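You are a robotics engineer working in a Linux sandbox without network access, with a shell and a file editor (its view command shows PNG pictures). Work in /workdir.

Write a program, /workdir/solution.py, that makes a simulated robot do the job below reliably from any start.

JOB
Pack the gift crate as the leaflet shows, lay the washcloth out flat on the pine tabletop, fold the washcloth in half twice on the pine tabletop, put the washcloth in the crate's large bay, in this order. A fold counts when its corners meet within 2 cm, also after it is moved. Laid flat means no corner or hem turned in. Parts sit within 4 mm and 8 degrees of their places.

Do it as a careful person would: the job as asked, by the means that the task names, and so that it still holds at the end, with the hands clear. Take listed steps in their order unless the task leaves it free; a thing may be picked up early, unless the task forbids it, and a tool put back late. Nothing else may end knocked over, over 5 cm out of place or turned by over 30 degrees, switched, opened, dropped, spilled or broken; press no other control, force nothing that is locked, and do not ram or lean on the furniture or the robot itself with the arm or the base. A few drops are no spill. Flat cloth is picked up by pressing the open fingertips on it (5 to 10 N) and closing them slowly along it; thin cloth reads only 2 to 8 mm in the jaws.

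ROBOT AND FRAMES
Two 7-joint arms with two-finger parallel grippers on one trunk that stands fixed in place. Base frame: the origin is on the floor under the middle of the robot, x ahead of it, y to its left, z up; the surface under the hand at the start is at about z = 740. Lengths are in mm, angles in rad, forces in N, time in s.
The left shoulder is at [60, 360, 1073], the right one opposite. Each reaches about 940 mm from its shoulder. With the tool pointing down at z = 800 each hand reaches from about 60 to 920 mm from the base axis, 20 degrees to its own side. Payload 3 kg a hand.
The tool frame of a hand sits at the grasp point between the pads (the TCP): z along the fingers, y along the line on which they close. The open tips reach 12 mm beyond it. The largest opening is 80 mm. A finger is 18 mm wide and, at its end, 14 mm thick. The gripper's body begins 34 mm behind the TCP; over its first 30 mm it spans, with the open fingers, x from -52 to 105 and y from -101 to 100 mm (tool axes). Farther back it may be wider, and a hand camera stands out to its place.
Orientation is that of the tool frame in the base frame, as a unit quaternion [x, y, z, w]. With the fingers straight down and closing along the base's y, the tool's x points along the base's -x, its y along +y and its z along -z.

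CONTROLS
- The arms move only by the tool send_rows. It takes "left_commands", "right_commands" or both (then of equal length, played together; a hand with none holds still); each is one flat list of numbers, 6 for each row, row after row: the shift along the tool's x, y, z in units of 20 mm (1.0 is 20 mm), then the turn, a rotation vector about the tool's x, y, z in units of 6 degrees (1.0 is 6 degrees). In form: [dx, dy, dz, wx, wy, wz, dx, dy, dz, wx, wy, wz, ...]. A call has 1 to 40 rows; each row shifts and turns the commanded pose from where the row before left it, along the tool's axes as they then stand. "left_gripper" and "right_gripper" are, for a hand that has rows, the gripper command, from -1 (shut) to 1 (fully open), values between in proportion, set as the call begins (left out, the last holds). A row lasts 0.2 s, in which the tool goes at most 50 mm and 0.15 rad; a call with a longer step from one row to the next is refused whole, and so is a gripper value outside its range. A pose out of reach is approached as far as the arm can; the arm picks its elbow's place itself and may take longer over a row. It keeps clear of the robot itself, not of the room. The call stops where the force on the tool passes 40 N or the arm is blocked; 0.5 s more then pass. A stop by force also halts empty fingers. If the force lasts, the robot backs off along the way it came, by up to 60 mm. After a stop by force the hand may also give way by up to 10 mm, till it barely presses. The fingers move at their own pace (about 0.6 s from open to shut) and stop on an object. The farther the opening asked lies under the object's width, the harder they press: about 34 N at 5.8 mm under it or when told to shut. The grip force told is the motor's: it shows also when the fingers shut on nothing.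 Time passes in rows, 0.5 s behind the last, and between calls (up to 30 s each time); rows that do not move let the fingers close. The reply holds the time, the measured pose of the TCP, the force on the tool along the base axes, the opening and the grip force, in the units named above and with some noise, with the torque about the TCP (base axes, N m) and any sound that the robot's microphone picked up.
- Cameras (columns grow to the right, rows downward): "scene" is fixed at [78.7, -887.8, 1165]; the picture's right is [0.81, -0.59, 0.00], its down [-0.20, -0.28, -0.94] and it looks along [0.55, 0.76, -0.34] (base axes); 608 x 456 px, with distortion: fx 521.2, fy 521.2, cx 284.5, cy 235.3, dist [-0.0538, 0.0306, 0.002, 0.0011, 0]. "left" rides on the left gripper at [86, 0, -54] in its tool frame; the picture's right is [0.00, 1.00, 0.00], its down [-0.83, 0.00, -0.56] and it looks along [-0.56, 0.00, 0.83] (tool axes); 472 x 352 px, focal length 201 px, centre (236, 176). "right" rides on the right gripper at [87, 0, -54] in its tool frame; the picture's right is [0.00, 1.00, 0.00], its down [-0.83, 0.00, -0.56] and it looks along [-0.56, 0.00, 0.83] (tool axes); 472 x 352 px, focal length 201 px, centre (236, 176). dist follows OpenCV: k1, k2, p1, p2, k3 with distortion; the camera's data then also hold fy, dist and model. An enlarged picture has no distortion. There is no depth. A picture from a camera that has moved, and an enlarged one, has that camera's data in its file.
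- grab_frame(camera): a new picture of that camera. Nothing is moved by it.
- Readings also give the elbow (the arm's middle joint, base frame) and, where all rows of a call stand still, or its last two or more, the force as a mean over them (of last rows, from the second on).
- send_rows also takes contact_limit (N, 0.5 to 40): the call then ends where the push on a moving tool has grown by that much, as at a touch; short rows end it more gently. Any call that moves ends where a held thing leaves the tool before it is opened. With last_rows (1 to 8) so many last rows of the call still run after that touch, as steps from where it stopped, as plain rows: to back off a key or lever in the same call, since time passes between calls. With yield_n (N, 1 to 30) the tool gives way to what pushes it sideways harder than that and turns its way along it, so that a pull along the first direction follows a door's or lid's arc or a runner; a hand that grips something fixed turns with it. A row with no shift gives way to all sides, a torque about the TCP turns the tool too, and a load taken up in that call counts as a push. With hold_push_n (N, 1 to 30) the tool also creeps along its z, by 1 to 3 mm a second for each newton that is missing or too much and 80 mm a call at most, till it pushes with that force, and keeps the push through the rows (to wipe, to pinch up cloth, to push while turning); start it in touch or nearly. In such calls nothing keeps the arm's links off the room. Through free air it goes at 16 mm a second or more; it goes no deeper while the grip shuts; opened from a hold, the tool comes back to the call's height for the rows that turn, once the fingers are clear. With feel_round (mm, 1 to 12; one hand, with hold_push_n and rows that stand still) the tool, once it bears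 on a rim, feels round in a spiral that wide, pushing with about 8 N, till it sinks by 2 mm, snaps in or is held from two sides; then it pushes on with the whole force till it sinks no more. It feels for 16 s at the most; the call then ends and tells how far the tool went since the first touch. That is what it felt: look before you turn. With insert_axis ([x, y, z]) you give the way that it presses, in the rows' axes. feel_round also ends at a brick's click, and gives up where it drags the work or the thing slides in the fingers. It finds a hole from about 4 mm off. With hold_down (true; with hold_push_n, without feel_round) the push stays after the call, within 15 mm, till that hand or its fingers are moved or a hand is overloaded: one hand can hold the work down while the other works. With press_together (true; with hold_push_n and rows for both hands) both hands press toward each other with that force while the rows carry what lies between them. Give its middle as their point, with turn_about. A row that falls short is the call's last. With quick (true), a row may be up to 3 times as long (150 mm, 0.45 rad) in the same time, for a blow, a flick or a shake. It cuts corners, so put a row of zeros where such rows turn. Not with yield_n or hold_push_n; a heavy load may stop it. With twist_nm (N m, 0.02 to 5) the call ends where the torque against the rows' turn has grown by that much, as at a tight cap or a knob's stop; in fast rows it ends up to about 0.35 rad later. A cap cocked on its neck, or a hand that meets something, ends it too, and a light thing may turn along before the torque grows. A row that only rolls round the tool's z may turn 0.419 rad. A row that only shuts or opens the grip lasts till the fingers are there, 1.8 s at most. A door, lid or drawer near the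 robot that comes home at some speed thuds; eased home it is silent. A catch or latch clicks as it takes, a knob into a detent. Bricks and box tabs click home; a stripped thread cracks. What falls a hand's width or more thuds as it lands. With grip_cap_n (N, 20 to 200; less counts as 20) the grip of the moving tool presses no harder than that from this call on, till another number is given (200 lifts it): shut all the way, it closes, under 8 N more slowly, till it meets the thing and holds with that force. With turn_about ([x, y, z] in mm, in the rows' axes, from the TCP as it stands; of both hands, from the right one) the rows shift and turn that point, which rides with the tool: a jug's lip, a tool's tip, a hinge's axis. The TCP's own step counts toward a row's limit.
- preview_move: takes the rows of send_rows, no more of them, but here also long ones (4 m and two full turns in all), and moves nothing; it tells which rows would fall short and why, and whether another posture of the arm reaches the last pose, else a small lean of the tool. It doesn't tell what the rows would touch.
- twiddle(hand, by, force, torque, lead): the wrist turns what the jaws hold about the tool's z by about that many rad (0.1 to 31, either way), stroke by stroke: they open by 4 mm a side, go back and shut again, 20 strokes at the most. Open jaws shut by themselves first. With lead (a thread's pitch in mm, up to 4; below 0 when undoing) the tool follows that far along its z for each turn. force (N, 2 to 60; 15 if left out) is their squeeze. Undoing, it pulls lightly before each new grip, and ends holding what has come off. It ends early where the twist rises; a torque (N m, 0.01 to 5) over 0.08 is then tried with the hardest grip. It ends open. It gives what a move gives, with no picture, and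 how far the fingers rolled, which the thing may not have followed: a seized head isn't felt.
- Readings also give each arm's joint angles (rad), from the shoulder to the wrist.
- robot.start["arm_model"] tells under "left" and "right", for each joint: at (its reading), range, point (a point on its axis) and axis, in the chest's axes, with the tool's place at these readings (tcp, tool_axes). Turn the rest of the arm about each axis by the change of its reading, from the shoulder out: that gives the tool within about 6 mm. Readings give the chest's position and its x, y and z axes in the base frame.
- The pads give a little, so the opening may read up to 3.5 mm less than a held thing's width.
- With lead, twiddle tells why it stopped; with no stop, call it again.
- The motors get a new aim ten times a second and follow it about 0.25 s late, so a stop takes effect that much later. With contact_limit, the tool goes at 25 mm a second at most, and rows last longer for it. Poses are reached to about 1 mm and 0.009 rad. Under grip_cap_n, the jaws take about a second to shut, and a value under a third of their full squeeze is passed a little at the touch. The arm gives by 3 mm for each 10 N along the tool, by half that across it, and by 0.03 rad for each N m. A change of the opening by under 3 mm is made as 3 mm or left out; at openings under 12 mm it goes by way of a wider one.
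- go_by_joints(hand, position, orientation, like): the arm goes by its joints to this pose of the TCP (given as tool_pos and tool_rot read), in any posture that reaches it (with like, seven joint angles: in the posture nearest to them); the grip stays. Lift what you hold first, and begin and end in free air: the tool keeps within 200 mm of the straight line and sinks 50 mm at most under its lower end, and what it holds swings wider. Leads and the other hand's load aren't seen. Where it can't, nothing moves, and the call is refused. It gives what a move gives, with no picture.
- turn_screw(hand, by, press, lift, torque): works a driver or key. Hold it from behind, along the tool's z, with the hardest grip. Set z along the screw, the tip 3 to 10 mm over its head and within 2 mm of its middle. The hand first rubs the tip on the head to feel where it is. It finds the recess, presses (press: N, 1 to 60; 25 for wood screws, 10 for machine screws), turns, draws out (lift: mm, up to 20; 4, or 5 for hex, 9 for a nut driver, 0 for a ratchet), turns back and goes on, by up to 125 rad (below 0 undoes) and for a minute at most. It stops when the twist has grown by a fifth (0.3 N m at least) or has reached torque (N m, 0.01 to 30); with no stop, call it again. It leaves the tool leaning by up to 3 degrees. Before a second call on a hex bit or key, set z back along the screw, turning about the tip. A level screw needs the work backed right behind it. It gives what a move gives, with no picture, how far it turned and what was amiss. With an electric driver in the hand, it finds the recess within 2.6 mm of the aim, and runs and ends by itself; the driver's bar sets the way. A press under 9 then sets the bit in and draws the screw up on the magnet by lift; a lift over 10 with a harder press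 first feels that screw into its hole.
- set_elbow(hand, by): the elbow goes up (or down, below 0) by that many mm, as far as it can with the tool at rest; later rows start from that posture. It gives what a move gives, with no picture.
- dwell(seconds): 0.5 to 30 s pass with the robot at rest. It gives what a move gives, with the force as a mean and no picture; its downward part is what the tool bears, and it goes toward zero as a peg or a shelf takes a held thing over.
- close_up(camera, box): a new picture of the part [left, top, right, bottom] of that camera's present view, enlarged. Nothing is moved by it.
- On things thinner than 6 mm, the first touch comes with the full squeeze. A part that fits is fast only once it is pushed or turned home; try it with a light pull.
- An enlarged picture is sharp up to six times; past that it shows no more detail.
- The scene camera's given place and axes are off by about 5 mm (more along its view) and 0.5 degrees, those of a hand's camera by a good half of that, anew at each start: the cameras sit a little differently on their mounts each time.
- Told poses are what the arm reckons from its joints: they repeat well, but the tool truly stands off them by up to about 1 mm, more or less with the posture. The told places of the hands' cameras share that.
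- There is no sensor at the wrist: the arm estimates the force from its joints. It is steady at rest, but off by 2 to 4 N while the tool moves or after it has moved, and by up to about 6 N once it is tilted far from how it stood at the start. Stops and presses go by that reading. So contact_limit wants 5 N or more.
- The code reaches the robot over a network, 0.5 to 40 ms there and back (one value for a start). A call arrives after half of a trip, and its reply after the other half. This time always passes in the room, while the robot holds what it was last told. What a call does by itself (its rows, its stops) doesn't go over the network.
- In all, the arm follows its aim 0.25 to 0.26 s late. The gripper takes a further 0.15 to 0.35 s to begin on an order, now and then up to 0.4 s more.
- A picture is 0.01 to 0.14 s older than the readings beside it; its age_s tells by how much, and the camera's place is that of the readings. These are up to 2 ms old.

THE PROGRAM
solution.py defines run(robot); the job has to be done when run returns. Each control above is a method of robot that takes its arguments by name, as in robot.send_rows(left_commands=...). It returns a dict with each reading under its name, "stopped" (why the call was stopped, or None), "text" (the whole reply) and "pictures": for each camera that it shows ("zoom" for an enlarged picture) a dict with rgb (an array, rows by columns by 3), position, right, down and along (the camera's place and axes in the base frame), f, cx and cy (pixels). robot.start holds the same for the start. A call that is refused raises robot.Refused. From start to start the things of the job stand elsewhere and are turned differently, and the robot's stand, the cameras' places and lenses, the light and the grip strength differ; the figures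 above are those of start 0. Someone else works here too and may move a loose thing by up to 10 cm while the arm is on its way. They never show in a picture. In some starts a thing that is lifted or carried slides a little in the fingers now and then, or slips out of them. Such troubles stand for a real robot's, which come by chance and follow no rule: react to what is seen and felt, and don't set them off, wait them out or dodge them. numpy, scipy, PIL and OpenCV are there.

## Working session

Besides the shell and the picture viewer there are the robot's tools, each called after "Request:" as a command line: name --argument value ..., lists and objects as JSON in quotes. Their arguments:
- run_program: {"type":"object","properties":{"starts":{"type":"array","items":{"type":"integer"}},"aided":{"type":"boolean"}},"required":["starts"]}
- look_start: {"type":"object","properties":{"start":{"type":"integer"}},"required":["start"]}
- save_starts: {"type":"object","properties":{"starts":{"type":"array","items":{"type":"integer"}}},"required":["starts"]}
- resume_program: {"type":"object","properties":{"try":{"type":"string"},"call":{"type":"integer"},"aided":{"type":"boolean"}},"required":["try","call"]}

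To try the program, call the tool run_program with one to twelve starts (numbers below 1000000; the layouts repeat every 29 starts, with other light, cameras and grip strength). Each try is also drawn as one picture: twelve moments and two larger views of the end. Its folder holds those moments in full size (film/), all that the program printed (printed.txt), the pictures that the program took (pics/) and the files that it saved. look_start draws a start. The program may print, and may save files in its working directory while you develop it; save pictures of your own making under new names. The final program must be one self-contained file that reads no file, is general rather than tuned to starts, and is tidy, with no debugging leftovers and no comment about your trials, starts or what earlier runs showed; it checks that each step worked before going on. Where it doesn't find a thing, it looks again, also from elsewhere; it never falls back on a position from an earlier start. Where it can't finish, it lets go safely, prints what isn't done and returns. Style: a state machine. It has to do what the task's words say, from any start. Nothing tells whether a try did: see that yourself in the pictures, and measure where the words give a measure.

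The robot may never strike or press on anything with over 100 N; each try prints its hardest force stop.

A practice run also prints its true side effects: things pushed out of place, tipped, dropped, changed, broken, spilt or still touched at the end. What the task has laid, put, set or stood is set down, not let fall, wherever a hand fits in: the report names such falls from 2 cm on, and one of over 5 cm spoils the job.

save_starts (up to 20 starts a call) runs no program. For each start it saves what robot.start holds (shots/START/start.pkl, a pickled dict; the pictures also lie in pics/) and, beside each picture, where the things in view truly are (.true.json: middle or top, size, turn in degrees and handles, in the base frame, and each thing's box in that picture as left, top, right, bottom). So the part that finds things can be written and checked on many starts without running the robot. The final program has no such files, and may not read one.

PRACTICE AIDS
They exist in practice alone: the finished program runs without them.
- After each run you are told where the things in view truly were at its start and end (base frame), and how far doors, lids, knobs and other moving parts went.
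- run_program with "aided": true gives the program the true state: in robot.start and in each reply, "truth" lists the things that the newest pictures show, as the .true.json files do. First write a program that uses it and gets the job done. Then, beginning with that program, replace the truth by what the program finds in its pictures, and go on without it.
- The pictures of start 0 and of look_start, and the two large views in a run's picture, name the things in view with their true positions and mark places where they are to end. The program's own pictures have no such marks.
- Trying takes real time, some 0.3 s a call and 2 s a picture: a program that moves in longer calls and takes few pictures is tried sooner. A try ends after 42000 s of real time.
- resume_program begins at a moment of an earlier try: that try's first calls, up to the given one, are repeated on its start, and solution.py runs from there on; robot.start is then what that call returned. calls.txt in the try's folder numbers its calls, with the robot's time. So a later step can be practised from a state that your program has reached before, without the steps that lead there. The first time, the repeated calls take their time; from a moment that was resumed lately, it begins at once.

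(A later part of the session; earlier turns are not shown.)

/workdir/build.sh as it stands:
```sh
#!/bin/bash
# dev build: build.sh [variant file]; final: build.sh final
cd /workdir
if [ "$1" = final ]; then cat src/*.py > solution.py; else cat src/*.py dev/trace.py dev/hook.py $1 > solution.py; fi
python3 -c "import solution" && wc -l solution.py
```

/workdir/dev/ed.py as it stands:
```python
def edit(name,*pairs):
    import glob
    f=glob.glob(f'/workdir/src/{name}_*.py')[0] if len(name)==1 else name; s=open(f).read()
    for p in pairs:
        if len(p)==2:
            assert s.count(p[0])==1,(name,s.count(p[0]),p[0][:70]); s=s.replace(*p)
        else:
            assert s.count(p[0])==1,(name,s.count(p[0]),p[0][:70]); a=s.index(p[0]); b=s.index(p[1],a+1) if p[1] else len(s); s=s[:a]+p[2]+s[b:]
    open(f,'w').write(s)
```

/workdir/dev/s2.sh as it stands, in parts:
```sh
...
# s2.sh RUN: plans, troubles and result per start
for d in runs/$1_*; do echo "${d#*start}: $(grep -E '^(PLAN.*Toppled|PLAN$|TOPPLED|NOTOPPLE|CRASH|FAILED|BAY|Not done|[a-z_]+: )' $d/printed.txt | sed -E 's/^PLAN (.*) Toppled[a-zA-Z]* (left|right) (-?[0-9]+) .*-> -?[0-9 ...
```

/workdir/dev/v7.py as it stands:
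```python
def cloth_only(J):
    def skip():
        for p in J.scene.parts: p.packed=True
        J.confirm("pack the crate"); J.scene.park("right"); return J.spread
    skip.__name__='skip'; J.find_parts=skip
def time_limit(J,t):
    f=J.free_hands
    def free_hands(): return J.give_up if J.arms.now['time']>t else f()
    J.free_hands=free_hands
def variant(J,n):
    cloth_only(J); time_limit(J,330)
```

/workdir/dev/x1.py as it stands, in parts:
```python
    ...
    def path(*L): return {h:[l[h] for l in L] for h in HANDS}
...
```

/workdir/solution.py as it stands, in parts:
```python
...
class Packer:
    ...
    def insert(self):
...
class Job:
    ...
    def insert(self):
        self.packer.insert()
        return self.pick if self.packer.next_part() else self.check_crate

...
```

```bash
cd /workdir && for r in 031 033 039 040; do for d in runs/${r}_*; do s=${d#*start}; n=$(grep BOUNDS $d/printed.txt | head -1 | awk -F'[][ ]+' '{print $2}'); echo "$r $s near=$n $(grep -E '^(FOLD1|FOLD2|TWIST|BAY)' $d/printed.txt | tail -5 | sed 's/ top [0-9.]*//; s/ max [0-9]*//' | tr '\n' '|')"; done; done | cut -c1-260; diff <(sed -n '/^class Folder/,/^class Job/p' runs/039_*0/solution.py 2>/dev/null | head -300) <(sed -n '/^class Folder/,/^class Job/p' solution.py) | head -20
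```

```text
031 262 near= 
031 263 near= 
031 264 near= 
031 265 near= 
031 266 near= 
031 267 near= 
031 268 near= 
031 269 near= 
031 270 near= 
031 271 near= 
031 272 near= 
031 273 near= 
033 286 near=490.6 FOLD1 [-3,2,6] [-3,0,6]|FOLD1 [5,1,5] [1,-2,5]|FOLD2 [[4,-1,5],[5,-6,11],[8,4,17]]|TWIST [[1,4,4],[5,8,12],[-7,14,18]]|BAY [[1,2,6],[12,-9,10],[-2,-5,17]]|
033 287 near=494.7 FOLD1 [-3,6,5] [-2,0,6]|FOLD1 [3,0,6] [0,-7,5]|FOLD2 [[2,-1,6],[3,-4,11],[2,0,17]]|TWIST [[0,3,5],[3,7,10],[-3,9,21]]|BAY [[4,0,6],[9,-5,10],[-2,-4,17]]|
033 288 near=343.5 FOLD1 [-7,2,6] [-10,3,5]|FOLD1 [11,-2,5] [6,-3,7]|FOLD2 [[11,-3,5],[12,-8,10],[7,3,17]]|
033 289 near=493.3 FOLD1 [-3,7,5] [-3,1,6]|FOLD1 [4,0,6] [-1,-7,5]|FOLD2 [[3,-1,6],[-2,0,11],[-4,-2,18]]|TWIST [[2,4,4],[1,16,20],[3,21,30]]|BAY [[11,23,9],[5,-102,212],[-4,-117,176]]|
033 290 near=344.8 FOLD1 [-6,3,5] [-7,-2,4]|FOLD1 [6,2,4] [3,-3,5]|FOLD2 [[5,-1,5],[7,-4,11],[9,7,17]]|TWIST [[1,5,4],[3,10,14],[-9,14,19]]|BAY [[-1,3,6],[6,-2,11],[-6,-2,17]]|
033 291 near=293.7 FOLD1 [-9,2,7] [-10,1,5]|FOLD1 [9,-1,5] [8,-4,6]|FOLD2 [[9,-3,5],[7,-7,11],[-2,-2,18]]|TWIST [[1,9,2],[4,10,7],[0,3,19]]|BAY [[3,2,5],[10,-4,10],[0,-13,17]]|
033 292 near=442. FOLD1 [-1,6,5] [-2,1,6]|FOLD1 [2,0,6] [-1,-6,5]|FOLD2 [[2,-2,5],[4,-1,11],[6,1,16]]|TWIST [[1,2,5],[-1,8,11],[-4,12,15]]|BAY [[3,2,5],[8,-6,10],[-1,-3,16]]|
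033 293 near=344.3 FOLD1 [-4,5,4] [-6,0,5]|FOLD1 [7,0,5] [3,-5,4]|FOLD2 [[6,-2,5],[7,-6,11],[6,1,18]]|TWIST [[1,6,3],[4,9,9],[-4,11,20]]|BAY [[1,4,5],[8,-6,10],[-4,-5,17]]|
033 304 near=493.8 FOLD1 [-1,6,5] [-2,-1,6]|FOLD1 [3,1,6] [-1,-5,6]|FOLD2 [[2,-1,5],[4,-5,11],[7,-1,17]]|TWIST [[1,4,5],[4,10,9],[-3,14,16]]|BAY [[3,2,5],[9,-1,10],[-1,0,17]]|
033 305 near=493.7 FOLD1 [-5,2,5] [-3,-1,6]|FOLD1 [4,0,5] [2,-3,6]|FOLD2 [[4,-1,5],[6,-3,11],[5,0,19]]|TWIST [[1,4,5],[3,9,11],[-3,11,21]]|BAY [[2,2,6],[7,-5,10],[-2,-4,17]]|
033 308 near=343.7 FOLD1 [-7,1,6] [-7,-1,5]|FOLD1 [6,2,5] [5,-1,6]|FOLD2 [[6,-1,5],[6,-9,11],[7,4,17]]|TWIST [[1,6,4],[8,8,9],[-6,11,15]]|BAY [[0,3,5],[9,-1,10],[-3,-2,17]]|
033 309 near=341.7 FOLD1 [-5,2,6] [-8,-2,5]|FOLD1 [8,2,5] [2,-2,7]|FOLD2 [[6,-2,5],[3,-14,10],[0,-5,17]]|
039 294 near=395.5 FOLD1 [-4,6,3] [-1,0,6]|FOLD1 [2,-1,6] [1,-6,4]|FOLD2 [[2,-1,5],[4,-6,10],[4,-6,16]]|TWIST [[2,3,5],[5,8,10],[3,10,16]]|BAY [[4,1,5],[10,-6,8],[4,-5,15]]|
039 295 near=394.6 FOLD1 [-5,9,5] [-3,1,6]|FOLD1 [3,-1,6] [1,-9,5]|FOLD2 [[3,-1,5],[7,-4,11],[5,-6,17]]|TWIST [[2,4,4],[5,11,10],[4,13,20]]|BAY [[3,1,5],[11,-2,10],[5,-2,16]]|
039 296 near=394. FOLD1 [-5,7,7] [-3,1,6]|FOLD1 [4,-1,6] [3,-7,7]|FOLD2 [[3,-2,5],[6,-6,11],[5,-4,17]]|TWIST [[2,4,4],[5,10,8],[1,13,16]]|BAY [[2,1,5],[9,-3,10],[2,-2,16]]|
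039 297 near=396.3 FOLD1 [-5,5,5] [-2,2,6]|FOLD1 [2,-1,6] [3,-4,5]|FOLD2 [[2,-2,5],[3,-11,10],[2,-8,16]]|TWIST [[1,3,5],[9,7,8],[4,8,15]]|BAY [[1,2,5],[13,-8,8],[7,-7,15]]|
039 298 near=441.6 FOLD1 [-5,5,6] [-1,0,6]|FOLD1 [2,0,6] [2,-5,6]|FOLD2 [[2,-1,5],[1,-9,11],[0,-9,17]]|TWIST [[2,2,6],[8,6,11],[6,7,19]]|BAY [[4,-1,5],[12,-8,9],[9,-9,15]]|
039 299 near=446.7 FOLD1 [-2,4,5] [-2,0,6]|FOLD1 [2,0,6] [0,-4,5]|FOLD2 [[2,-1,5],[2,-7,11],[2,-4,17]]|TWIST [[2,3,6],[6,7,10],[1,9,16]]|BAY [[3,0,5],[11,-8,8],[4,-7,15]]|
039 300 near=395.2 FOLD1 [-4,3,5] [-2,1,6]|FOLD1 [3,-1,6] [1,-2,5]|FOLD2 [[3,-2,5],[4,-9,10],[3,-4,17]]|TWIST [[3,3,5],[8,7,9],[1,8,16]]|BAY [[3,0,5],[11,-8,9],[3,-8,16]]|
039 301 near=393.2 FOLD1 [-4,8,6] [-5,1,6]|FOLD1 [4,-1,6] [0,-8,5]|FOLD2 [[3,-1,5],[5,-6,11],[3,-6,17]]|TWIST [[3,5,4],[6,10,10],[3,12,19]]|BAY [[3,1,5],[11,-6,9],[5,-5,16]]|
039 315 near=495.9 FOLD1 [-4,4,5] [-1,-1,6]|FOLD1 [3,2,5] [2,-3,6]|FOLD2 [[3,0,5],[4,-7,11],[3,-3,17]]|TWIST [[1,4,5],[6,8,12],[1,9,20]]|BAY [[0,0,6],[11,-7,9],[3,-8,16]]|
039 317 near=343.7 FOLD1 [-7,5,3] [-7,1,6]|FOLD1 [7,-1,6] [7,-7,1]|FOLD2 [[7,-3,5],[8,-11,11],[4,-6,17]]|TWIST [[3,8,4],[9,11,11],[2,9,17]]|BAY [[1,3,6],[12,-1,12],[2,-9,18]]|
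039 318 near=496.1 FOLD1 [-3,7,4] [-2,1,6]|FOLD1 [3,0,6] [0,-7,4]|FOLD2 [[2,-1,5],[6,-5,11],[5,-8,16]]|TWIST [[2,2,5],[5,7,10],[7,9,16]]|BAY [[1,1,6],[6,-1,11],[10,-3,16]]|
039 338 near=345. FOLD1 [-7,6,5] [-4,0,6]|FOLD1 [4,1,6] [5,-6,4]|FOLD2 [[3,-2,5],[5,-10,10],[3,-8,16]]|TWIST [[1,3,5],[9,8,9],[4,7,16]]|BAY [[0,0,6],[12,-7,9],[3,-9,16]]|
040 302 near= 
040 303 near= 
040 306 near= 
040 307 near= 
040 310 near= 
040 311 near= 
040 312 near= 
040 313 near= 
040 314 near= 
040 316 near= 
040 319 near= 
040 320 near= 
9c9,10
<     FLIP_SHIFT = 2.0
---
>     FLIP_SHIFT = 4.0    # toward the hems, since the layers fan the other way as they are stowed
>     # The ways of the grip in the second fold and into the bay: (to the left, height, lean to the left).
11c12
<             (-50, 175, 30), (10, 138, 10), (-75, 100, 12), (-120, 58, 14), (-131, 42, 20), (-136, 35, 30))
---
>             (-50, 175, 30), (10, 138, 10), (-75, 100, 12), (-116, 58, 14), (-126, 42, 20), (-131, 35, 28))
194c195
<         """Turn the strip end for end, with its hems to the far side."""
---
>         """Turn the strip end for end, so that the slacker end of its upper layer takes the short way round the fold."""
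```

```bash
cd /workdir && ls -ld --time-style=full-iso runs/03[1-9]_* runs/04[0-3]_* | awk '{print $9,$7}' | awk -F'[_ ]' '!s[$1]++' ; diff <(sed -n '/^class Cloth/,/^class Job/p' runs/033_start286/solution.py) <(sed -n '/^class Cloth/,/^class Job/p' solution.py) | cut -c1-150 | head -40
```

```text
runs/031_start262 15:28:31.619234560
runs/032_start274 18:42:15.459724835
runs/033_start286 18:42:27.983725363
runs/034_start275 16:27:20.847383417
runs/035_start275 16:29:10.079388025
runs/036_start275 16:33:54.995400042
runs/037_start275 16:35:07.495403100
runs/038_start275 16:37:00.507407866
runs/039_start294 18:42:40.927725909
runs/040_start302 17:27:02.171534472
runs/041_start101 18:42:52.199726384
runs/042_start241 19:24:38.643832102
runs/043_start321 19:51:51.907900990
150,151c150,151
<     STRIP_GRIP, PACKET_GRIP = 45.0, 60.0            # from the open corner to the grip on the faces
<     STRIP_OVERHANG, PACKET_OVERHANG = 28.0, 31.0    # beyond the table's left edge, for that grip
---
>     GRIP_FROM_CORNER = 60.0
>     STRIP_OVERHANG, PACKET_OVERHANG = 28.0, 31.0    # beyond the table's left edge, for a grip on the faces
155c155,156
<     FLIP_SHIFT = 1.0
---
>     FLIP_SHIFT = 4.0    # toward the hems, since the layers fan the other way as they are stowed
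>     # The ways of the grip in the second fold and into the bay: (to the left, height, lean to the left).
157c158
<             (-50, 175, 30), (10, 138, 10), (-75, 100, 25), (-122, 55, 30), (-136, 35, 30))
---
>             (-50, 175, 30), (10, 138, 10), (-75, 100, 12), (-116, 58, 14), (-126, 42, 20), (-131, 35, 28))
337c338
<         return max(self.table.near + 160, 565.0)
---
>         return max(self.table.near + 170, 565.0)
340c341
<         """Turn the strip end for end, with its hems to the far side."""
---
>         """Turn the strip end for end, so that the slacker end of its upper layer takes the short way round the fold."""
357c358
<         x = left[0] - self.STRIP_GRIP
---
>         x = left[0] - self.GRIP_FROM_CORNER
361c362
<         path = [Pose(at((x + shift * share, right[1] + SIDE / 2 + aside), height), 0, (0, lean))
---
>         path = [self.cleared(Pose(at((x + shift * share, right[1] + SIDE / 2 + aside), height), 0, (0, lean)))
363c364,365
<         self.lead({"left": [self.cleared(pose) for pose in path]}, step=20)
---
>         self.lead({"left": path[:-3]}, step=20)
>         self.lead({"left": path[-3:]}, step=11)     # slowly and upright, or the inner corner droops and is turned under
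388c390
<         x = corner[0] - self.PACKET_GRIP
---
>         x = corner[0] - self.GRIP_FROM_CORNER
```

```bash
cd /workdir && python3 - <<'E'
import sys; sys.path.insert(0,'dev')
from ed import edit
edit('h',('(-116, 58, 14), (-126, 42, 20), (-131, 35, 28))','(-118, 58, 14), (-129, 42, 20), (-134, 35, 29))'))
E
sed -i 's/return J.spread/return J.find_edge/' dev/v7.py
cat > dev/s3.sh <<'E'
#!/bin/bash
for d in runs/$1_*; do s=${d#*start}; n=$(grep BOUNDS $d/printed.txt | head -1 | awk -F'[][ ]+' '{print $2,$4}'); echo "$s $n $(grep -E '^(FOLD1|FOLD2|TWIST|BAY)' $d/printed.txt | tail -4 | sed 's/ top [0-9.]*//; s/ max [0-9]*//' | tr '\n' '|') $(grep -cE '^(spread|fold_|turn_|stow|shake)[a-z_]*: ' $d/printed.txt)"; done
E
chmod +x dev/s3.sh; ./build.sh
```

```text
2436 solution.py
```

Request:
run_program --starts '[377,378,380,389,395,396,404,379,381,392]' --aided true

```text
start 377: the program ran to its end; ended at 560 s after 279 calls; force stops 0; side effects: none; picture: runs/047_start377/film.png
truly, at the start (base frame, mm): crate divider middle [552.0, -239.0, 771.0], turned -4.0 degrees; bubble bath bottle middle [559.0, -401.0, 782.0], turned -49.0 degrees; lip balm middle [371.0, -346.0, 769.0], turned 141.0 degrees; guest soap middle [638.0, -342.0, 760.0], turned -145.0 degrees; gift ball middle [451.0, -399.0, 765.0], turned 143.0 degrees; gift ball middle [539.0, -325.0, 765.0], turned 0.0 degrees; gift ball middle [400.0, -240.0, 765.0], turned -77.0 degrees; washcloth middle [616.0, 260.0, 759.0], its own corners [[591.0, 371.0, 743.0], [556.0, 265.0, 743.0], [688.0, 100.0, 743.0], [717.0, 312.0, 744.0]], 35% lying open; pine tabletop top [648.0, -10.0, 740.0], turned -90.0 degrees; crate's large bay top [492.0, -75.0, 745.0],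 turned -90.0 degrees; divider rest middle [552.0, -239.0, 749.0], turned -94.0 degrees; leaflet middle [832.0, -200.0, 873.0], turned -90.0 degrees; pine gift crate middle [556.0, -75.0, 760.0], turned -90.0 degrees; light switch rocker middle [934.0, -380.0, 1193.0], turned to 7.0 degrees (shut -7.0, open 7.0)
truly, at the end (base frame, mm): crate divider middle [590.0, -78.0, 772.0], turned -90.0 degrees; bubble bath bottle middle [687.0, -13.0, 806.0], turned -49.0 degrees; lip balm middle [687.0, -64.0, 793.0], turned 156.0 degrees; guest soap middle [685.0, -132.0, 784.0], turned 90.0 degrees; gift ball middle [626.0, -16.0, 789.0], turned -173.0 degrees; gift ball middle [627.0, -79.0, 789.0], turned 89.0 degrees; gift ball middle [625.0, -142.0, 789.0], turned -62.0 degrees; washcloth middle [495.0, -82.0, 758.0], its own corners [[572.0, -16.0, 760.0], [563.0, -19.0, 766.0], [563.0, -12.0, 749.0], [566.0, -9.0, 755.0]], 28% lying open; pine tabletop top [648.0, -10.0, 740.0], turned -90.0 degrees; crate's large bay top [494.0, -78.0, 745.0], turned -90.0 degrees
truly, parts that move: light switch rocker turns from -7 (shut) to 7 (open) degrees: 7 at the start, 7 to 7 on the way, 7 at the end
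60, 149, 313, 245]}
  crate [558.2 -77.8  -0.8   0. ] 0.75
  #277 close_up {'camera': 'left', 'box': [89, 0, 388, 209]}
INBAY 0.26 [144. 158. 155. 147.] [ 6.  2. 10.  5.] True
  #278 close_up {'camera': 'scene', 'box': [131, 218, 309, 352]}
BAY [[3,3,6],[9,-4,11],[0,-7,17]] max 10 top 38.0
  #279 t559.6 L[11] [451.9,378.7,1059.2] y-0.1 l[-14.1,-0.1] F[-2.0,1.0,1.3] g79.8 
The job is done.
CPU 22

start 378: the program ran to its end; ended at 493 s after 251 calls; force stops 0; side effects: none; picture: runs/047_start378/film.png
truly, at the start (base frame, mm): crate divider middle [414.0, -280.0, 771.0], turned -5.0 degrees; bubble bath bottle middle [516.0, -386.0, 782.0], turned 3.0 degrees; lip balm middle [576.0, -344.0, 769.0], turned 27.0 degrees; guest soap middle [610.0, -295.0, 760.0], turned -12.0 degrees; gift ball middle [362.0, -450.0, 765.0], turned -147.0 degrees; gift ball middle [578.0, -425.0, 765.0], turned -75.0 degrees; gift ball middle [360.0, -369.0, 765.0], turned -42.0 degrees; washcloth middle [561.0, 172.0, 758.0], its own corners [[558.0, 283.0, 743.0], [501.0, 186.0, 743.0], [591.0, 1.0, 743.0], [675.0, 207.0, 744.0]], 37% lying open; pine tabletop top [598.0, -60.0, 740.0], turned -90.0 degrees; crate's large bay top [442.0, -125.0, 745.0], turned -90.0 degrees; divider rest middle [414.0, -280.0, 749.0], turned -95.0 degrees; pine gift crate middle [506.0, -125.0, 760.0], turned -90.0 degrees; leaflet middle [782.0, -250.0, 873.0], turned -90.0 degrees
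truly, at the end (base frame, mm): crate divider middle [539.0, -130.0, 772.0], turned -90.0 degrees; bubble bath bottle middle [635.0, -66.0, 806.0], turned 3.0 degrees; lip balm middle [636.0, -116.0, 793.0], turned 27.0 degrees; guest soap middle [635.0, -183.0, 784.0], turned -90.0 degrees; gift ball middle [575.0, -69.0, 789.0], turned -87.0 degrees; gift ball middle [576.0, -131.0, 789.0], turned -76.0 degrees; gift ball middle [576.0, -195.0, 789.0], turned -132.0 degrees; washcloth middle [446.0, -139.0, 759.0], its own corners [[510.0, -65.0, 754.0], [520.0, -69.0, 759.0], [507.0, -69.0, 766.0], [510.0, -68.0, 749.0]], 27% lying open; pine tabletop top [598.0, -60.0, 740.0], turned -90.0 degrees; crate's large bay top [443.0, -131.0, 745.0], turned -90.0 degrees; divider rest middle [414.0, -281.0, 749.0], turned -95.0 degrees
truly, parts that move: light switch rocker turns from -7 (shut) to 7 (open) degrees: 7 at the start, 7 to 7 on the way, 7 at the end
e', 'box': [139, 214, 317, 348]}
BAY [[0,3,5],[10,-1,10],[-3,-1,17]] max 13 top 42.0
  #250 t490.9 L[12] [450.8,378.9,1059.4] y-0.0 l[-14.3,0.0] F[-0.9,0.4,0.4] g80.1 
  #251 t493.2 L[0] [450.5,378.7,1059.8] y-0.1 l[-14.1,-0.1] F[-0.4,-0.6,0.6] g80.1 hand=left position=[450.8,378.9,1059.4] like=[-0.485,-0.312,0.45,2.396,0.0,1.304,-0.009] orientation=[0.0,0.992,0.0,-0.124]
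The job is done.
CPU 29

start 380: the program ran to its end; ended at 492 s after 245 calls; force stops 0; side effects: none; picture: runs/047_start380/film.png
truly, at the start (base frame, mm): crate divider middle [529.0, -230.0, 771.0], turned -7.0 degrees; bubble bath bottle middle [530.0, -342.0, 782.0], turned -22.0 degrees; lip balm middle [393.0, -315.0, 769.0], turned -159.0 degrees; guest soap middle [633.0, -303.0, 760.0], turned -127.0 degrees; gift ball middle [382.0, -388.0, 765.0], turned -43.0 degrees; gift ball middle [607.0, -390.0, 765.0], turned 98.0 degrees; gift ball middle [460.0, -297.0, 765.0], turned -177.0 degrees; washcloth middle [538.0, 279.0, 758.0], its own corners [[522.0, 374.0, 743.0], [474.0, 275.0, 743.0], [621.0, 120.0, 743.0], [629.0, 342.0, 744.0]], 37% lying open; pine tabletop top [648.0, -10.0, 740.0], turned -90.0 degrees; crate's large bay top [492.0, -75.0, 745.0], turned -90.0 degrees; pine gift crate middle [556.0, -75.0, 760.0], turned -90.0 degrees; divider rest middle [529.0, -230.0, 749.0], turned -97.0 degrees
truly, at the end (base frame, mm): crate divider middle [587.0, -80.0, 772.0], turned 90.0 degrees; bubble bath bottle middle [685.0, -16.0, 806.0], turned -22.0 degrees; lip balm middle [684.0, -66.0, 793.0], turned -158.0 degrees; guest soap middle [683.0, -134.0, 784.0], turned -90.0 degrees; gift ball middle [623.0, -18.0, 789.0], turned -1.0 degrees; gift ball middle [623.0, -82.0, 789.0], turned 51.0 degrees; gift ball middle [623.0, -145.0, 789.0], turned 152.0 degrees; washcloth middle [493.0, -90.0, 759.0], its own corners [[558.0, -19.0, 755.0], [568.0, -20.0, 762.0], [558.0, -23.0, 769.0], [558.0, -21.0, 749.0]], 28% lying open; pine tabletop top [648.0, -10.0, 740.0], turned -90.0 degrees;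 crate's large bay top [491.0, -80.0, 745.0], turned -90.0 degrees
truly, parts that move: light switch rocker turns from -7 (shut) to 7 (open) degrees: 7 at the start, 7 to 7 on the way, 7 at the end
': [157, 151, 312, 247]}
  crate [554.4 -81.8  -0.3   0. ] 0.74
  #243 close_up {'camera': 'left', 'box': [82, 0, 387, 210]}
INBAY 0.26 [150. 148. 153. 149.] [4. 2. 3. 8.] True
  #244 close_up {'camera': 'scene', 'box': [200, 183, 379, 317]}
BAY [[0,2,6],[10,1,13],[0,-2,20]] max 10 top 42.0
  #245 t492.0 L[11] [452.1,379.1,1059.1] y-0.3 l[-14.1,0.0] F[1.5,0.8,-2.3] g79.5 
The job is done.
CPU 20

start 389: the program ran to its end; ended at 440 s after 223 calls; force stops 0; side effects: none; picture: runs/047_start389/film.png
truly, at the start (base frame, mm): crate divider middle [568.0, -225.0, 771.0], turned -1.0 degrees; bubble bath bottle middle [624.0, -306.0, 782.0], turned 64.0 degrees; lip balm middle [700.0, -259.0, 769.0], turned 155.0 degrees; guest soap middle [643.0, -392.0, 760.0], turned -131.0 degrees; gift ball middle [394.0, -367.0, 765.0], turned -89.0 degrees; gift ball middle [505.0, -313.0, 765.0], turned -57.0 degrees; gift ball middle [410.0, -291.0, 765.0], turned -54.0 degrees; washcloth middle [515.0, 276.0, 759.0], its own corners [[533.0, 366.0, 743.0], [453.0, 290.0, 743.0], [540.0, 103.0, 743.0], [623.0, 308.0, 745.0]], 36% lying open; pine tabletop top [648.0, -10.0, 740.0], turned -90.0 degrees; crate's large bay top [492.0, -75.0, 745.0], turned -90.0 degrees; pine gift crate middle [556.0, -75.0, 760.0], turned -90.0 degrees; divider rest middle [568.0, -225.0, 749.0], turned -91.0 degrees; leaflet middle [832.0, -200.0, 873.0], turned -90.0 degrees
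truly, at the end (base frame, mm): crate divider middle [587.0, -81.0, 772.0], turned -90.0 degrees; bubble bath bottle middle [683.0, -17.0, 806.0], turned 63.0 degrees; lip balm middle [684.0, -67.0, 793.0], turned 154.0 degrees; guest soap middle [682.0, -136.0, 784.0], turned -90.0 degrees; gift ball middle [623.0, -20.0, 789.0], turned -46.0 degrees; gift ball middle [623.0, -83.0, 789.0], turned 167.0 degrees; gift ball middle [622.0, -146.0, 789.0], turned -160.0 degrees; washcloth middle [491.0, -90.0, 758.0], its own corners [[558.0, -19.0, 754.0], [566.0, -20.0, 759.0], [554.0, -22.0, 766.0], [559.0, -23.0, 749.0]], 27% lying open; pine tabletop top [648.0, -10.0, 740.0], turned -90.0 degrees; crate's large bay top [491.0, -82.0, 745.0], turned -90.0 degrees
truly, parts that move: light switch rocker turns from -7 (shut) to 7 (open) degrees: 7 at the start, 7 to 7 on the way, 7 at the end
: [153, 153, 309, 250]}
  crate [554.8 -82.3  -0.6   0. ] 0.75
  #221 close_up {'camera': 'left', 'box': [76, 0, 382, 213]}
INBAY 0.26 [150. 149. 155. 148.] [3. 2. 4. 8.] True
  #222 close_up {'camera': 'scene', 'box': [202, 183, 382, 318]}
BAY [[-1,4,5],[7,3,10],[-5,1,17]] max 12 top 35.0
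  #223 t440.1 L[11] [450.0,381.4,1060.2] y-0.1 l[-14.0,-0.2] F[2.9,-2.5,1.4] g79.6 
The job is done.
CPU 19

start 395: the program ran to its end; ended at 461 s after 232 calls; force stops 0; side effects: none; picture: runs/047_start395/film.png
truly, at the start (base frame, mm): crate divider middle [550.0, -233.0, 771.0], turned 3.0 degrees; bubble bath bottle middle [541.0, -388.0, 782.0], turned -124.0 degrees; lip balm middle [548.0, -289.0, 769.0], turned 47.0 degrees; guest soap middle [626.0, -349.0, 760.0], turned -175.0 degrees; gift ball middle [404.0, -381.0, 765.0], turned 165.0 degrees; gift ball middle [648.0, -421.0, 765.0], turned 108.0 degrees; gift ball middle [402.0, -274.0, 765.0], turned -47.0 degrees; washcloth middle [590.0, 250.0, 759.0], its own corners [[563.0, 345.0, 743.0], [525.0, 239.0, 743.0], [696.0, 108.0, 743.0], [680.0, 326.0, 744.0]], 39% lying open; pine tabletop top [648.0, -10.0, 740.0], turned -90.0 degrees; crate's large bay top [492.0, -75.0, 745.0], turned -90.0 degrees; divider rest middle [550.0, -233.0, 749.0], turned -87.0 degrees; pine gift crate middle [556.0, -75.0, 760.0], turned -90.0 degrees; leaflet middle [832.0, -200.0, 873.0], turned -90.0 degrees
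truly, at the end (base frame, mm): crate divider middle [588.0, -81.0, 772.0], turned 90.0 degrees; bubble bath bottle middle [685.0, -16.0, 806.0], turned -124.0 degrees; lip balm middle [684.0, -66.0, 793.0], turned 107.0 degrees; guest soap middle [684.0, -134.0, 784.0], turned 90.0 degrees; gift ball middle [623.0, -18.0, 789.0], turned -151.0 degrees; gift ball middle [622.0, -82.0, 789.0], turned 93.0 degrees; gift ball middle [623.0, -145.0, 789.0], turned -16.0 degrees; washcloth middle [491.0, -90.0, 759.0], its own corners [[556.0, -19.0, 755.0], [566.0, -21.0, 760.0], [557.0, -26.0, 766.0], [557.0, -20.0, 749.0]], 27% lying open; pine tabletop top [648.0, -10.0, 740.0], turned -90.0 degrees; crate's large bay top [491.0, -82.0, 745.0], turned -90.0 degrees
truly, parts that move: light switch rocker turns from -7 (shut) to 7 (open) degrees: 7 at the start, 7 to 7 on the way, 7 at the end
[159, 152, 311, 246]}
  crate [553.9 -81.7  -0.2   0. ] 0.73
  #230 close_up {'camera': 'left', 'box': [88, 0, 382, 210]}
INBAY 0.25 [150. 148. 151. 148.] [4. 2. 4. 6.] True
  #231 close_up {'camera': 'scene', 'box': [120, 221, 303, 358]}
BAY [[-1,1,6],[9,-1,11],[0,-6,17]] max 10 top 43.0
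  #232 t460.6 L[11] [450.4,378.3,1059.2] y0.1 l[-13.9,-0.1] F[-0.3,-1.0,-1.6] g79.5 
The job is done.
CPU 20

start 396: the program ran to its end; ended at 447 s after 225 calls; force stops 0; side effects: none; picture: runs/047_start396/film.png
truly, at the start (base frame, mm): crate divider middle [555.0, -279.0, 771.0], turned 2.0 degrees; bubble bath bottle middle [670.0, -378.0, 782.0], turned -34.0 degrees; lip balm middle [590.0, -462.0, 769.0], turned -118.0 degrees; guest soap middle [591.0, -394.0, 760.0], turned -118.0 degrees; gift ball middle [406.0, -326.0, 765.0], turned -111.0 degrees; gift ball middle [513.0, -360.0, 765.0], turned -90.0 degrees; gift ball middle [427.0, -423.0, 765.0], turned 38.0 degrees; washcloth middle [569.0, 198.0, 759.0], its own corners [[593.0, 291.0, 743.0], [508.0, 222.0, 743.0], [576.0, 22.0, 743.0], [677.0, 213.0, 743.0]], 37% lying open; pine tabletop top [648.0, -60.0, 740.0], turned -90.0 degrees; crate's large bay top [492.0, -125.0, 745.0], turned -90.0 degrees; pine gift crate middle [556.0, -125.0, 760.0], turned -90.0 degrees; divider rest middle [555.0, -279.0, 749.0], turned -88.0 degrees
truly, at the end (base frame, mm): crate divider middle [588.0, -130.0, 772.0], turned 90.0 degrees; bubble bath bottle middle [683.0, -65.0, 806.0], turned -19.0 degrees; lip balm middle [685.0, -114.0, 793.0], turned -119.0 degrees; guest soap middle [683.0, -182.0, 784.0], turned 89.0 degrees; gift ball middle [623.0, -68.0, 789.0], turned -51.0 degrees; gift ball middle [623.0, -130.0, 789.0], turned 45.0 degrees; gift ball middle [623.0, -193.0, 789.0], turned 37.0 degrees; washcloth middle [493.0, -134.0, 758.0], its own corners [[559.0, -61.0, 754.0], [566.0, -63.0, 759.0], [552.0, -63.0, 766.0], [559.0, -65.0,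 749.0]], 28% lying open; pine tabletop top [648.0, -60.0, 740.0], turned -90.0 degrees; crate's large bay top [491.0, -130.0, 745.0], turned -90.0 degrees; divider rest middle [555.0, -279.0, 749.0], turned -88.0 degrees
truly, parts that move: light switch rocker turns from -7 (shut) to 7 (open) degrees: 7 at the start, 7 to 7 on the way, 7 at the end
, 'box': [181, 155, 347, 279]}
BAY [[0,4,5],[7,2,10],[-7,2,17]] max 14 top 36.0
  #224 t444.7 L[12] [451.3,378.6,1059.7] y-0.0 l[-14.0,-0.1] F[-1.6,1.0,-0.4] g79.9 
  #225 t447.0 L[0] [451.6,378.5,1059.4] y-0.0 l[-14.0,-0.2] F[-1.9,2.6,-1.4] g79.9 hand=left position=[451.3,378.6,1059.7] like=[-0.487,-0.314,0.45,2.396,0.0,1.302,-0.009] orientation=[0.0,0.993,-0.001,-0.122]
The job is done.
CPU 19

start 404: the program ran to its end; ended at 447 s after 223 calls; force stops 0; side effects: none; picture: runs/047_start404/film.png
truly, at the start (base frame, mm): crate divider middle [502.0, -273.0, 771.0], turned 4.0 degrees; bubble bath bottle middle [611.0, -360.0, 782.0], turned 179.0 degrees; lip balm middle [704.0, -447.0, 769.0], turned -43.0 degrees; guest soap middle [661.0, -307.0, 760.0], turned 17.0 degrees; gift ball middle [462.0, -361.0, 765.0], turned -88.0 degrees; gift ball middle [394.0, -448.0, 765.0], turned -77.0 degrees; gift ball middle [496.0, -441.0, 765.0], turned -67.0 degrees; washcloth middle [566.0, 202.0, 758.0], its own corners [[545.0, 289.0, 743.0], [504.0, 195.0, 743.0], [666.0, 57.0, 743.0], [658.0, 274.0, 744.0]], 36% lying open; pine tabletop top [648.0, -60.0, 740.0], turned -90.0 degrees; crate's large bay top [492.0, -125.0, 745.0], turned -90.0 degrees; divider rest middle [502.0, -273.0, 749.0], turned -86.0 degrees; pine gift crate middle [556.0, -125.0, 760.0], turned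 -90.0 degrees
truly, at the end (base frame, mm): crate divider middle [588.0, -130.0, 772.0], turned 90.0 degrees; bubble bath bottle middle [685.0, -66.0, 806.0], turned 178.0 degrees; lip balm middle [685.0, -115.0, 793.0], turned -44.0 degrees; guest soap middle [683.0, -184.0, 784.0], turned -91.0 degrees; gift ball middle [623.0, -69.0, 789.0], turned -44.0 degrees; gift ball middle [624.0, -132.0, 789.0], turned 72.0 degrees; gift ball middle [623.0, -195.0, 789.0], turned -68.0 degrees; washcloth middle [491.0, -136.0, 758.0], its own corners [[557.0, -64.0, 754.0], [565.0, -66.0, 760.0], [552.0, -68.0, 766.0], [556.0, -66.0, 749.0]], 26% lying open; pine tabletop top [648.0, -60.0, 740.0], turned -90.0 degrees; crate's large bay top [491.0, -130.0, 745.0], turned -90.0 degrees; divider rest middle [502.0, -273.0, 749.0], turned -86.0 degrees
truly, parts that move: light switch rocker turns from -7 (shut) to 7 (open) degrees: 7 at the start, 7 to 7 on the way, 7 at the end
'box': [129, 209, 303, 339]}
BAY [[1,2,5],[9,0,11],[-4,-2,17]] max 13 top 37.0
  #222 t445.1 L[12] [448.7,380.4,1060.0] y-0.0 l[-14.1,-0.1] F[-1.0,-1.1,-0.6] g79.8 
  #223 t446.7 L[0] [448.6,380.2,1060.2] y-0.1 l[-14.3,-0.1] F[-0.2,-0.9,-1.3] g79.8 hand=left position=[448.7,380.4,1060.0] like=[-0.488,-0.321,0.45,2.403,0.0,1.306,-0.01] orientation=[0.0,0.992,-0.001,-0.123]
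The job is done.
CPU 18

start 379: the program ran to its end; ended at 829 s after 394 calls; force stops 0; side effects: none; picture: runs/047_start379/film.png
truly, at the start (base frame, mm): crate divider middle [647.0, -170.0, 771.0], turned 1.0 degrees; bubble bath bottle middle [792.0, -260.0, 782.0], turned 146.0 degrees; lip balm middle [718.0, -333.0, 769.0], turned 89.0 degrees; guest soap middle [709.0, -268.0, 760.0], turned 25.0 degrees; gift ball middle [494.0, -235.0, 765.0], turned -117.0 degrees; gift ball middle [583.0, -364.0, 765.0], turned -78.0 degrees; gift ball middle [509.0, -315.0, 765.0], turned 4.0 degrees; washcloth middle [645.0, 304.0, 759.0], its own corners [[634.0, 399.0, 743.0], [580.0, 305.0, 743.0], [721.0, 145.0, 743.0], [745.0, 359.0, 746.0]], 37% lying open; pine tabletop top [748.0, 40.0, 740.0], turned -90.0 degrees; crate's large bay top [592.0, -25.0, 745.0], turned -90.0 degrees; divider rest middle [647.0, -170.0, 749.0], turned -89.0 degrees; pine gift crate middle [656.0, -25.0, 760.0], turned -90.0 degrees; leaflet middle [932.0, -150.0, 873.0], turned -90.0 degrees
truly, at the end (base frame, mm): crate divider middle [687.0, -30.0, 772.0], turned 90.0 degrees; bubble bath bottle middle [783.0, 34.0, 806.0], turned -154.0 degrees; lip balm middle [784.0, -16.0, 793.0], turned 59.0 degrees; guest soap middle [784.0, -84.0, 784.0], turned 90.0 degrees; gift ball middle [722.0, 32.0, 789.0], turned 17.0 degrees; gift ball middle [723.0, -32.0, 789.0], turned 176.0 degrees; gift ball middle [723.0, -95.0, 789.0], turned 4.0 degrees; washcloth middle [593.0, -33.0, 760.0], its own corners [[654.0, 41.0, 756.0], [655.0, 41.0, 749.0], [664.0, 28.0, 772.0], [661.0, 35.0, 768.0]], 26% lying open; pine tabletop top [748.0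, 40.0, 740.0], turned -90.0 degrees; crate's large bay top [591.0, -30.0, 745.0], turned -90.0 degrees
truly, parts that move: light switch rocker turns from -7 (shut) to 7 (open) degrees: 7 at the start, 7 to 7 on the way, 7 at the end
'scene', 'box': [136, 224, 311, 355]}
BAY [[-1,0,7],[6,-6,19],[9,-13,23]] max 16 top 45.0
  #393 t826.5 L[11] [450.5,378.6,1059.8] y-0.0 l[-14.0,0.1] F[0.6,3.2,-1.3] g80.0 
  #394 t828.6 L[0] [450.6,378.7,1059.9] y0.0 l[-14.0,0.1] F[0.9,1.9,-1.5] g80.0 hand=left position=[450.5,378.6,1059.8] like=[-0.489,-0.316,0.45,2.4,0.0,1.3,-0.021] orientation=[0.0,0.993,0.001,-0.122]
The job is done.
CPU 35

start 381: the program ran to its end; ended at 459 s after 243 calls; force stops 0; side effects: none; picture: runs/047_start381/film.png
truly, at the start (base frame, mm): crate divider middle [553.0, -228.0, 771.0], turned -1.0 degrees; bubble bath bottle middle [568.0, -406.0, 782.0], turned 153.0 degrees; lip balm middle [635.0, -381.0, 769.0], turned -91.0 degrees; guest soap middle [701.0, -270.0, 760.0], turned 30.0 degrees; gift ball middle [498.0, -303.0, 765.0], turned 121.0 degrees; gift ball middle [741.0, -337.0, 765.0], turned 0.0 degrees; gift ball middle [604.0, -318.0, 765.0], turned 65.0 degrees; washcloth middle [600.0, 254.0, 759.0], its own corners [[618.0, 344.0, 743.0], [537.0, 273.0, 743.0], [628.0, 81.0, 743.0], [710.0, 279.0, 744.0]], 37% lying open; pine tabletop top [698.0, -10.0, 740.0], turned -90.0 degrees; crate's large bay top [542.0, -75.0, 745.0], turned -90.0 degrees; divider rest middle [553.0, -228.0, 749.0], turned -91.0 degrees; pine gift crate middle [606.0, -75.0, 760.0], turned -90.0 degrees
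truly, at the end (base frame, mm): crate divider middle [639.0, -79.0, 772.0], turned -90.0 degrees; bubble bath bottle middle [737.0, -13.0, 806.0], turned 153.0 degrees; lip balm middle [736.0, -63.0, 793.0], turned -76.0 degrees; guest soap middle [734.0, -131.0, 784.0], turned -90.0 degrees; gift ball middle [676.0, -15.0, 789.0], turned 171.0 degrees; gift ball middle [676.0, -78.0, 789.0], turned 0.0 degrees; gift ball middle [676.0, -142.0, 789.0], turned 64.0 degrees; washcloth middle [544.0, -81.0, 759.0], its own corners [[613.0, -13.0, 754.0], [619.0, -16.0, 759.0], [614.0, -14.0, 765.0], [611.0, -14.0, 749.0]], 27% lying open; pine tabletop top [698.0, -10.0, 740.0], turned -90.0 degrees; crate's large bay top [543.0, -78.0, 745.0], turned -90.0 degrees
truly, parts that move: light switch rocker turns from -7 (shut) to 7 (open) degrees: 7 at the start, 7 to 7 on the way, 7 at the end
e', 'box': [144, 239, 298, 355]}
BAY [[2,1,5],[8,-2,10],[3,0,16]] max 8 top 44.0
  #242 t456.6 L[11] [450.4,379.7,1059.4] y-0.1 l[-14.0,-0.1] F[-0.1,0.2,0.3] g79.9 
  #243 t458.9 L[0] [450.4,379.5,1059.5] y-0.1 l[-14.1,-0.1] F[0.6,-0.9,-1.0] g79.9 hand=left position=[450.4,379.7,1059.4] like=[-0.488,-0.316,0.45,2.4,0.0,1.302,-0.016] orientation=[0.001,0.993,-0.001,-0.122]
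The job is done.
CPU 22

start 392: the program ran to its end; ended at 645 s after 314 calls; force stops 0; side effects: none; picture: runs/047_start392/film.png
truly, at the start (base frame, mm): crate divider middle [701.0, -72.0, 771.0], turned -6.0 degrees; bubble bath bottle middle [739.0, -204.0, 782.0], turned 50.0 degrees; lip balm middle [652.0, -136.0, 769.0], turned -178.0 degrees; guest soap middle [831.0, -220.0, 760.0], turned 45.0 degrees; gift ball middle [540.0, -236.0, 765.0], turned -83.0 degrees; gift ball middle [660.0, -220.0, 765.0], turned -6.0 degrees; gift ball middle [823.0, -139.0, 765.0], turned -85.0 degrees; washcloth middle [686.0, 403.0, 759.0], its own corners [[700.0, 491.0, 743.0], [626.0, 417.0, 743.0], [715.0, 228.0, 743.0], [791.0, 433.0, 744.0]], 37% lying open; pine tabletop top [798.0, 140.0, 740.0], turned -90.0 degrees; crate's large bay top [641.0, 75.0, 745.0], turned -90.0 degrees; divider rest middle [701.0, -72.0, 749.0], turned -96.0 degrees; pine gift crate middle [706.0, 75.0, 760.0], turned -90.0 degrees
truly, at the end (base frame, mm): crate divider middle [736.0, 70.0, 772.0], turned 90.0 degrees; bubble bath bottle middle [832.0, 136.0, 806.0], turned 108.0 degrees; lip balm middle [832.0, 86.0, 793.0], turned -177.0 degrees; guest soap middle [832.0, 18.0, 784.0], turned 90.0 degrees; gift ball middle [772.0, 134.0, 789.0], turned -68.0 degrees; gift ball middle [772.0, 68.0, 789.0], turned -111.0 degrees; gift ball middle [772.0, 5.0, 789.0], turned -39.0 degrees; washcloth middle [637.0, 65.0, 759.0], its own corners [[702.0, 135.0, 755.0], [712.0, 130.0, 757.0], [705.0, 131.0, 765.0], [702.0, 136.0, 749.0]], 27% lying open; pine tabletop top [798.0, 140.0, 740.0], turned -90.0 degrees; crate's large bay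 top [640.0, 70.0, 745.0], turned -90.0 degrees
truly, parts that move: light switch rocker turns from -7 (shut) to 7 (open) degrees: 7 at the start, 7 to 7 on the way, 7 at the end
 [161, 151, 314, 246]}
  crate [703.2  69.9   0.3   0. ] 0.65
  #312 close_up {'camera': 'left', 'box': [87, 0, 388, 210]}
INBAY 0.25 [148. 151. 150. 148.] [4. 2. 7. 4.] True
  #313 close_up {'camera': 'scene', 'box': [192, 186, 328, 288]}
BAY [[0,-1,6],[10,-6,8],[3,-5,16]] max 12 top 45.0
  #314 t645.2 L[9] [449.1,380.0,1060.1] y-0.1 l[-13.7,-0.2] F[-1.3,-1.7,0.6] g79.5 
The job is done.
CPU 38
```

```bash
cd /workdir && dev/s3.sh 047
```

```text
377 343.7 420.6 FOLD1 [8,2,6] [4,0,6]|FOLD2 [[7,-1,5],[8,-6,11],[7,4,17]]|TWIST [[2,8,5],[5,12,10],[-5,11,16]]|BAY [[3,3,6],[9,-4,11],[0,-7,17]]| 1
378 291.3 371. FOLD1 [7,1,5] [4,-4,6]|FOLD2 [[7,-1,5],[11,-8,10],[11,1,16]]|TWIST [[2,7,4],[7,13,8],[-2,16,17]]|BAY [[0,3,5],[10,-1,10],[-3,-1,17]]| 0
379 443.1 470.8 FOLD1 [2,2,9] [2,-1,6]|FOLD2 [[1,0,8],[3,-4,18],[-1,-6,24]]|TWIST [[0,3,8],[4,7,19],[5,4,26]]|BAY [[-1,0,7],[6,-6,19],[9,-13,23]]| 3
380 344.2 419.7 FOLD1 [6,1,6] [3,-2,5]|FOLD2 [[5,-2,6],[9,-10,12],[8,-2,20]]|TWIST [[1,6,5],[8,12,12],[-1,13,21]]|BAY [[0,2,6],[10,1,13],[0,-2,20]]| 1
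381 395.9 420. FOLD1 [2,0,6] [0,-7,4]|FOLD2 [[2,-2,5],[6,-4,10],[5,-5,16]]|TWIST [[2,2,5],[4,8,8],[1,11,14]]|BAY [[2,1,5],[8,-2,10],[3,0,16]]| 0
389 343.5 421.1 FOLD1 [7,2,4] [4,-3,6]|FOLD2 [[7,-1,5],[10,-7,10],[9,1,16]]|TWIST [[1,7,3],[6,13,8],[-3,13,16]]|BAY [[-1,4,5],[7,3,10],[-5,1,17]]| 0
392 495.7 571.4 FOLD1 [2,1,5] [0,-1,6]|FOLD2 [[1,0,5],[5,-8,10],[5,-2,16]]|TWIST [[0,3,5],[7,9,9],[0,11,15]]|BAY [[0,-1,6],[10,-6,8],[3,-5,16]]| 0
395 346.1 419.8 FOLD1 [7,2,6] [4,-1,7]|FOLD2 [[5,-1,5],[10,-9,10],[6,-2,17]]|TWIST [[2,5,4],[8,11,8],[-1,9,16]]|BAY [[-1,1,6],[9,-1,11],[0,-6,17]]| 0
396 343.6 370.6 FOLD1 [9,1,5] [4,-2,6]|FOLD2 [[9,-1,4],[12,-6,10],[11,1,16]]|TWIST [[0,10,3],[4,15,7],[-5,15,14]]|BAY [[0,4,5],[7,2,10],[-7,2,17]]| 0
404 342.8 371.4 FOLD1 [6,0,5] [6,-4,6]|FOLD2 [[6,-1,5],[9,-7,10],[8,1,16]]|TWIST [[2,5,4],[6,10,8],[-4,11,17]]|BAY [[1,2,5],[9,0,11],[-4,-2,17]]| 0
```

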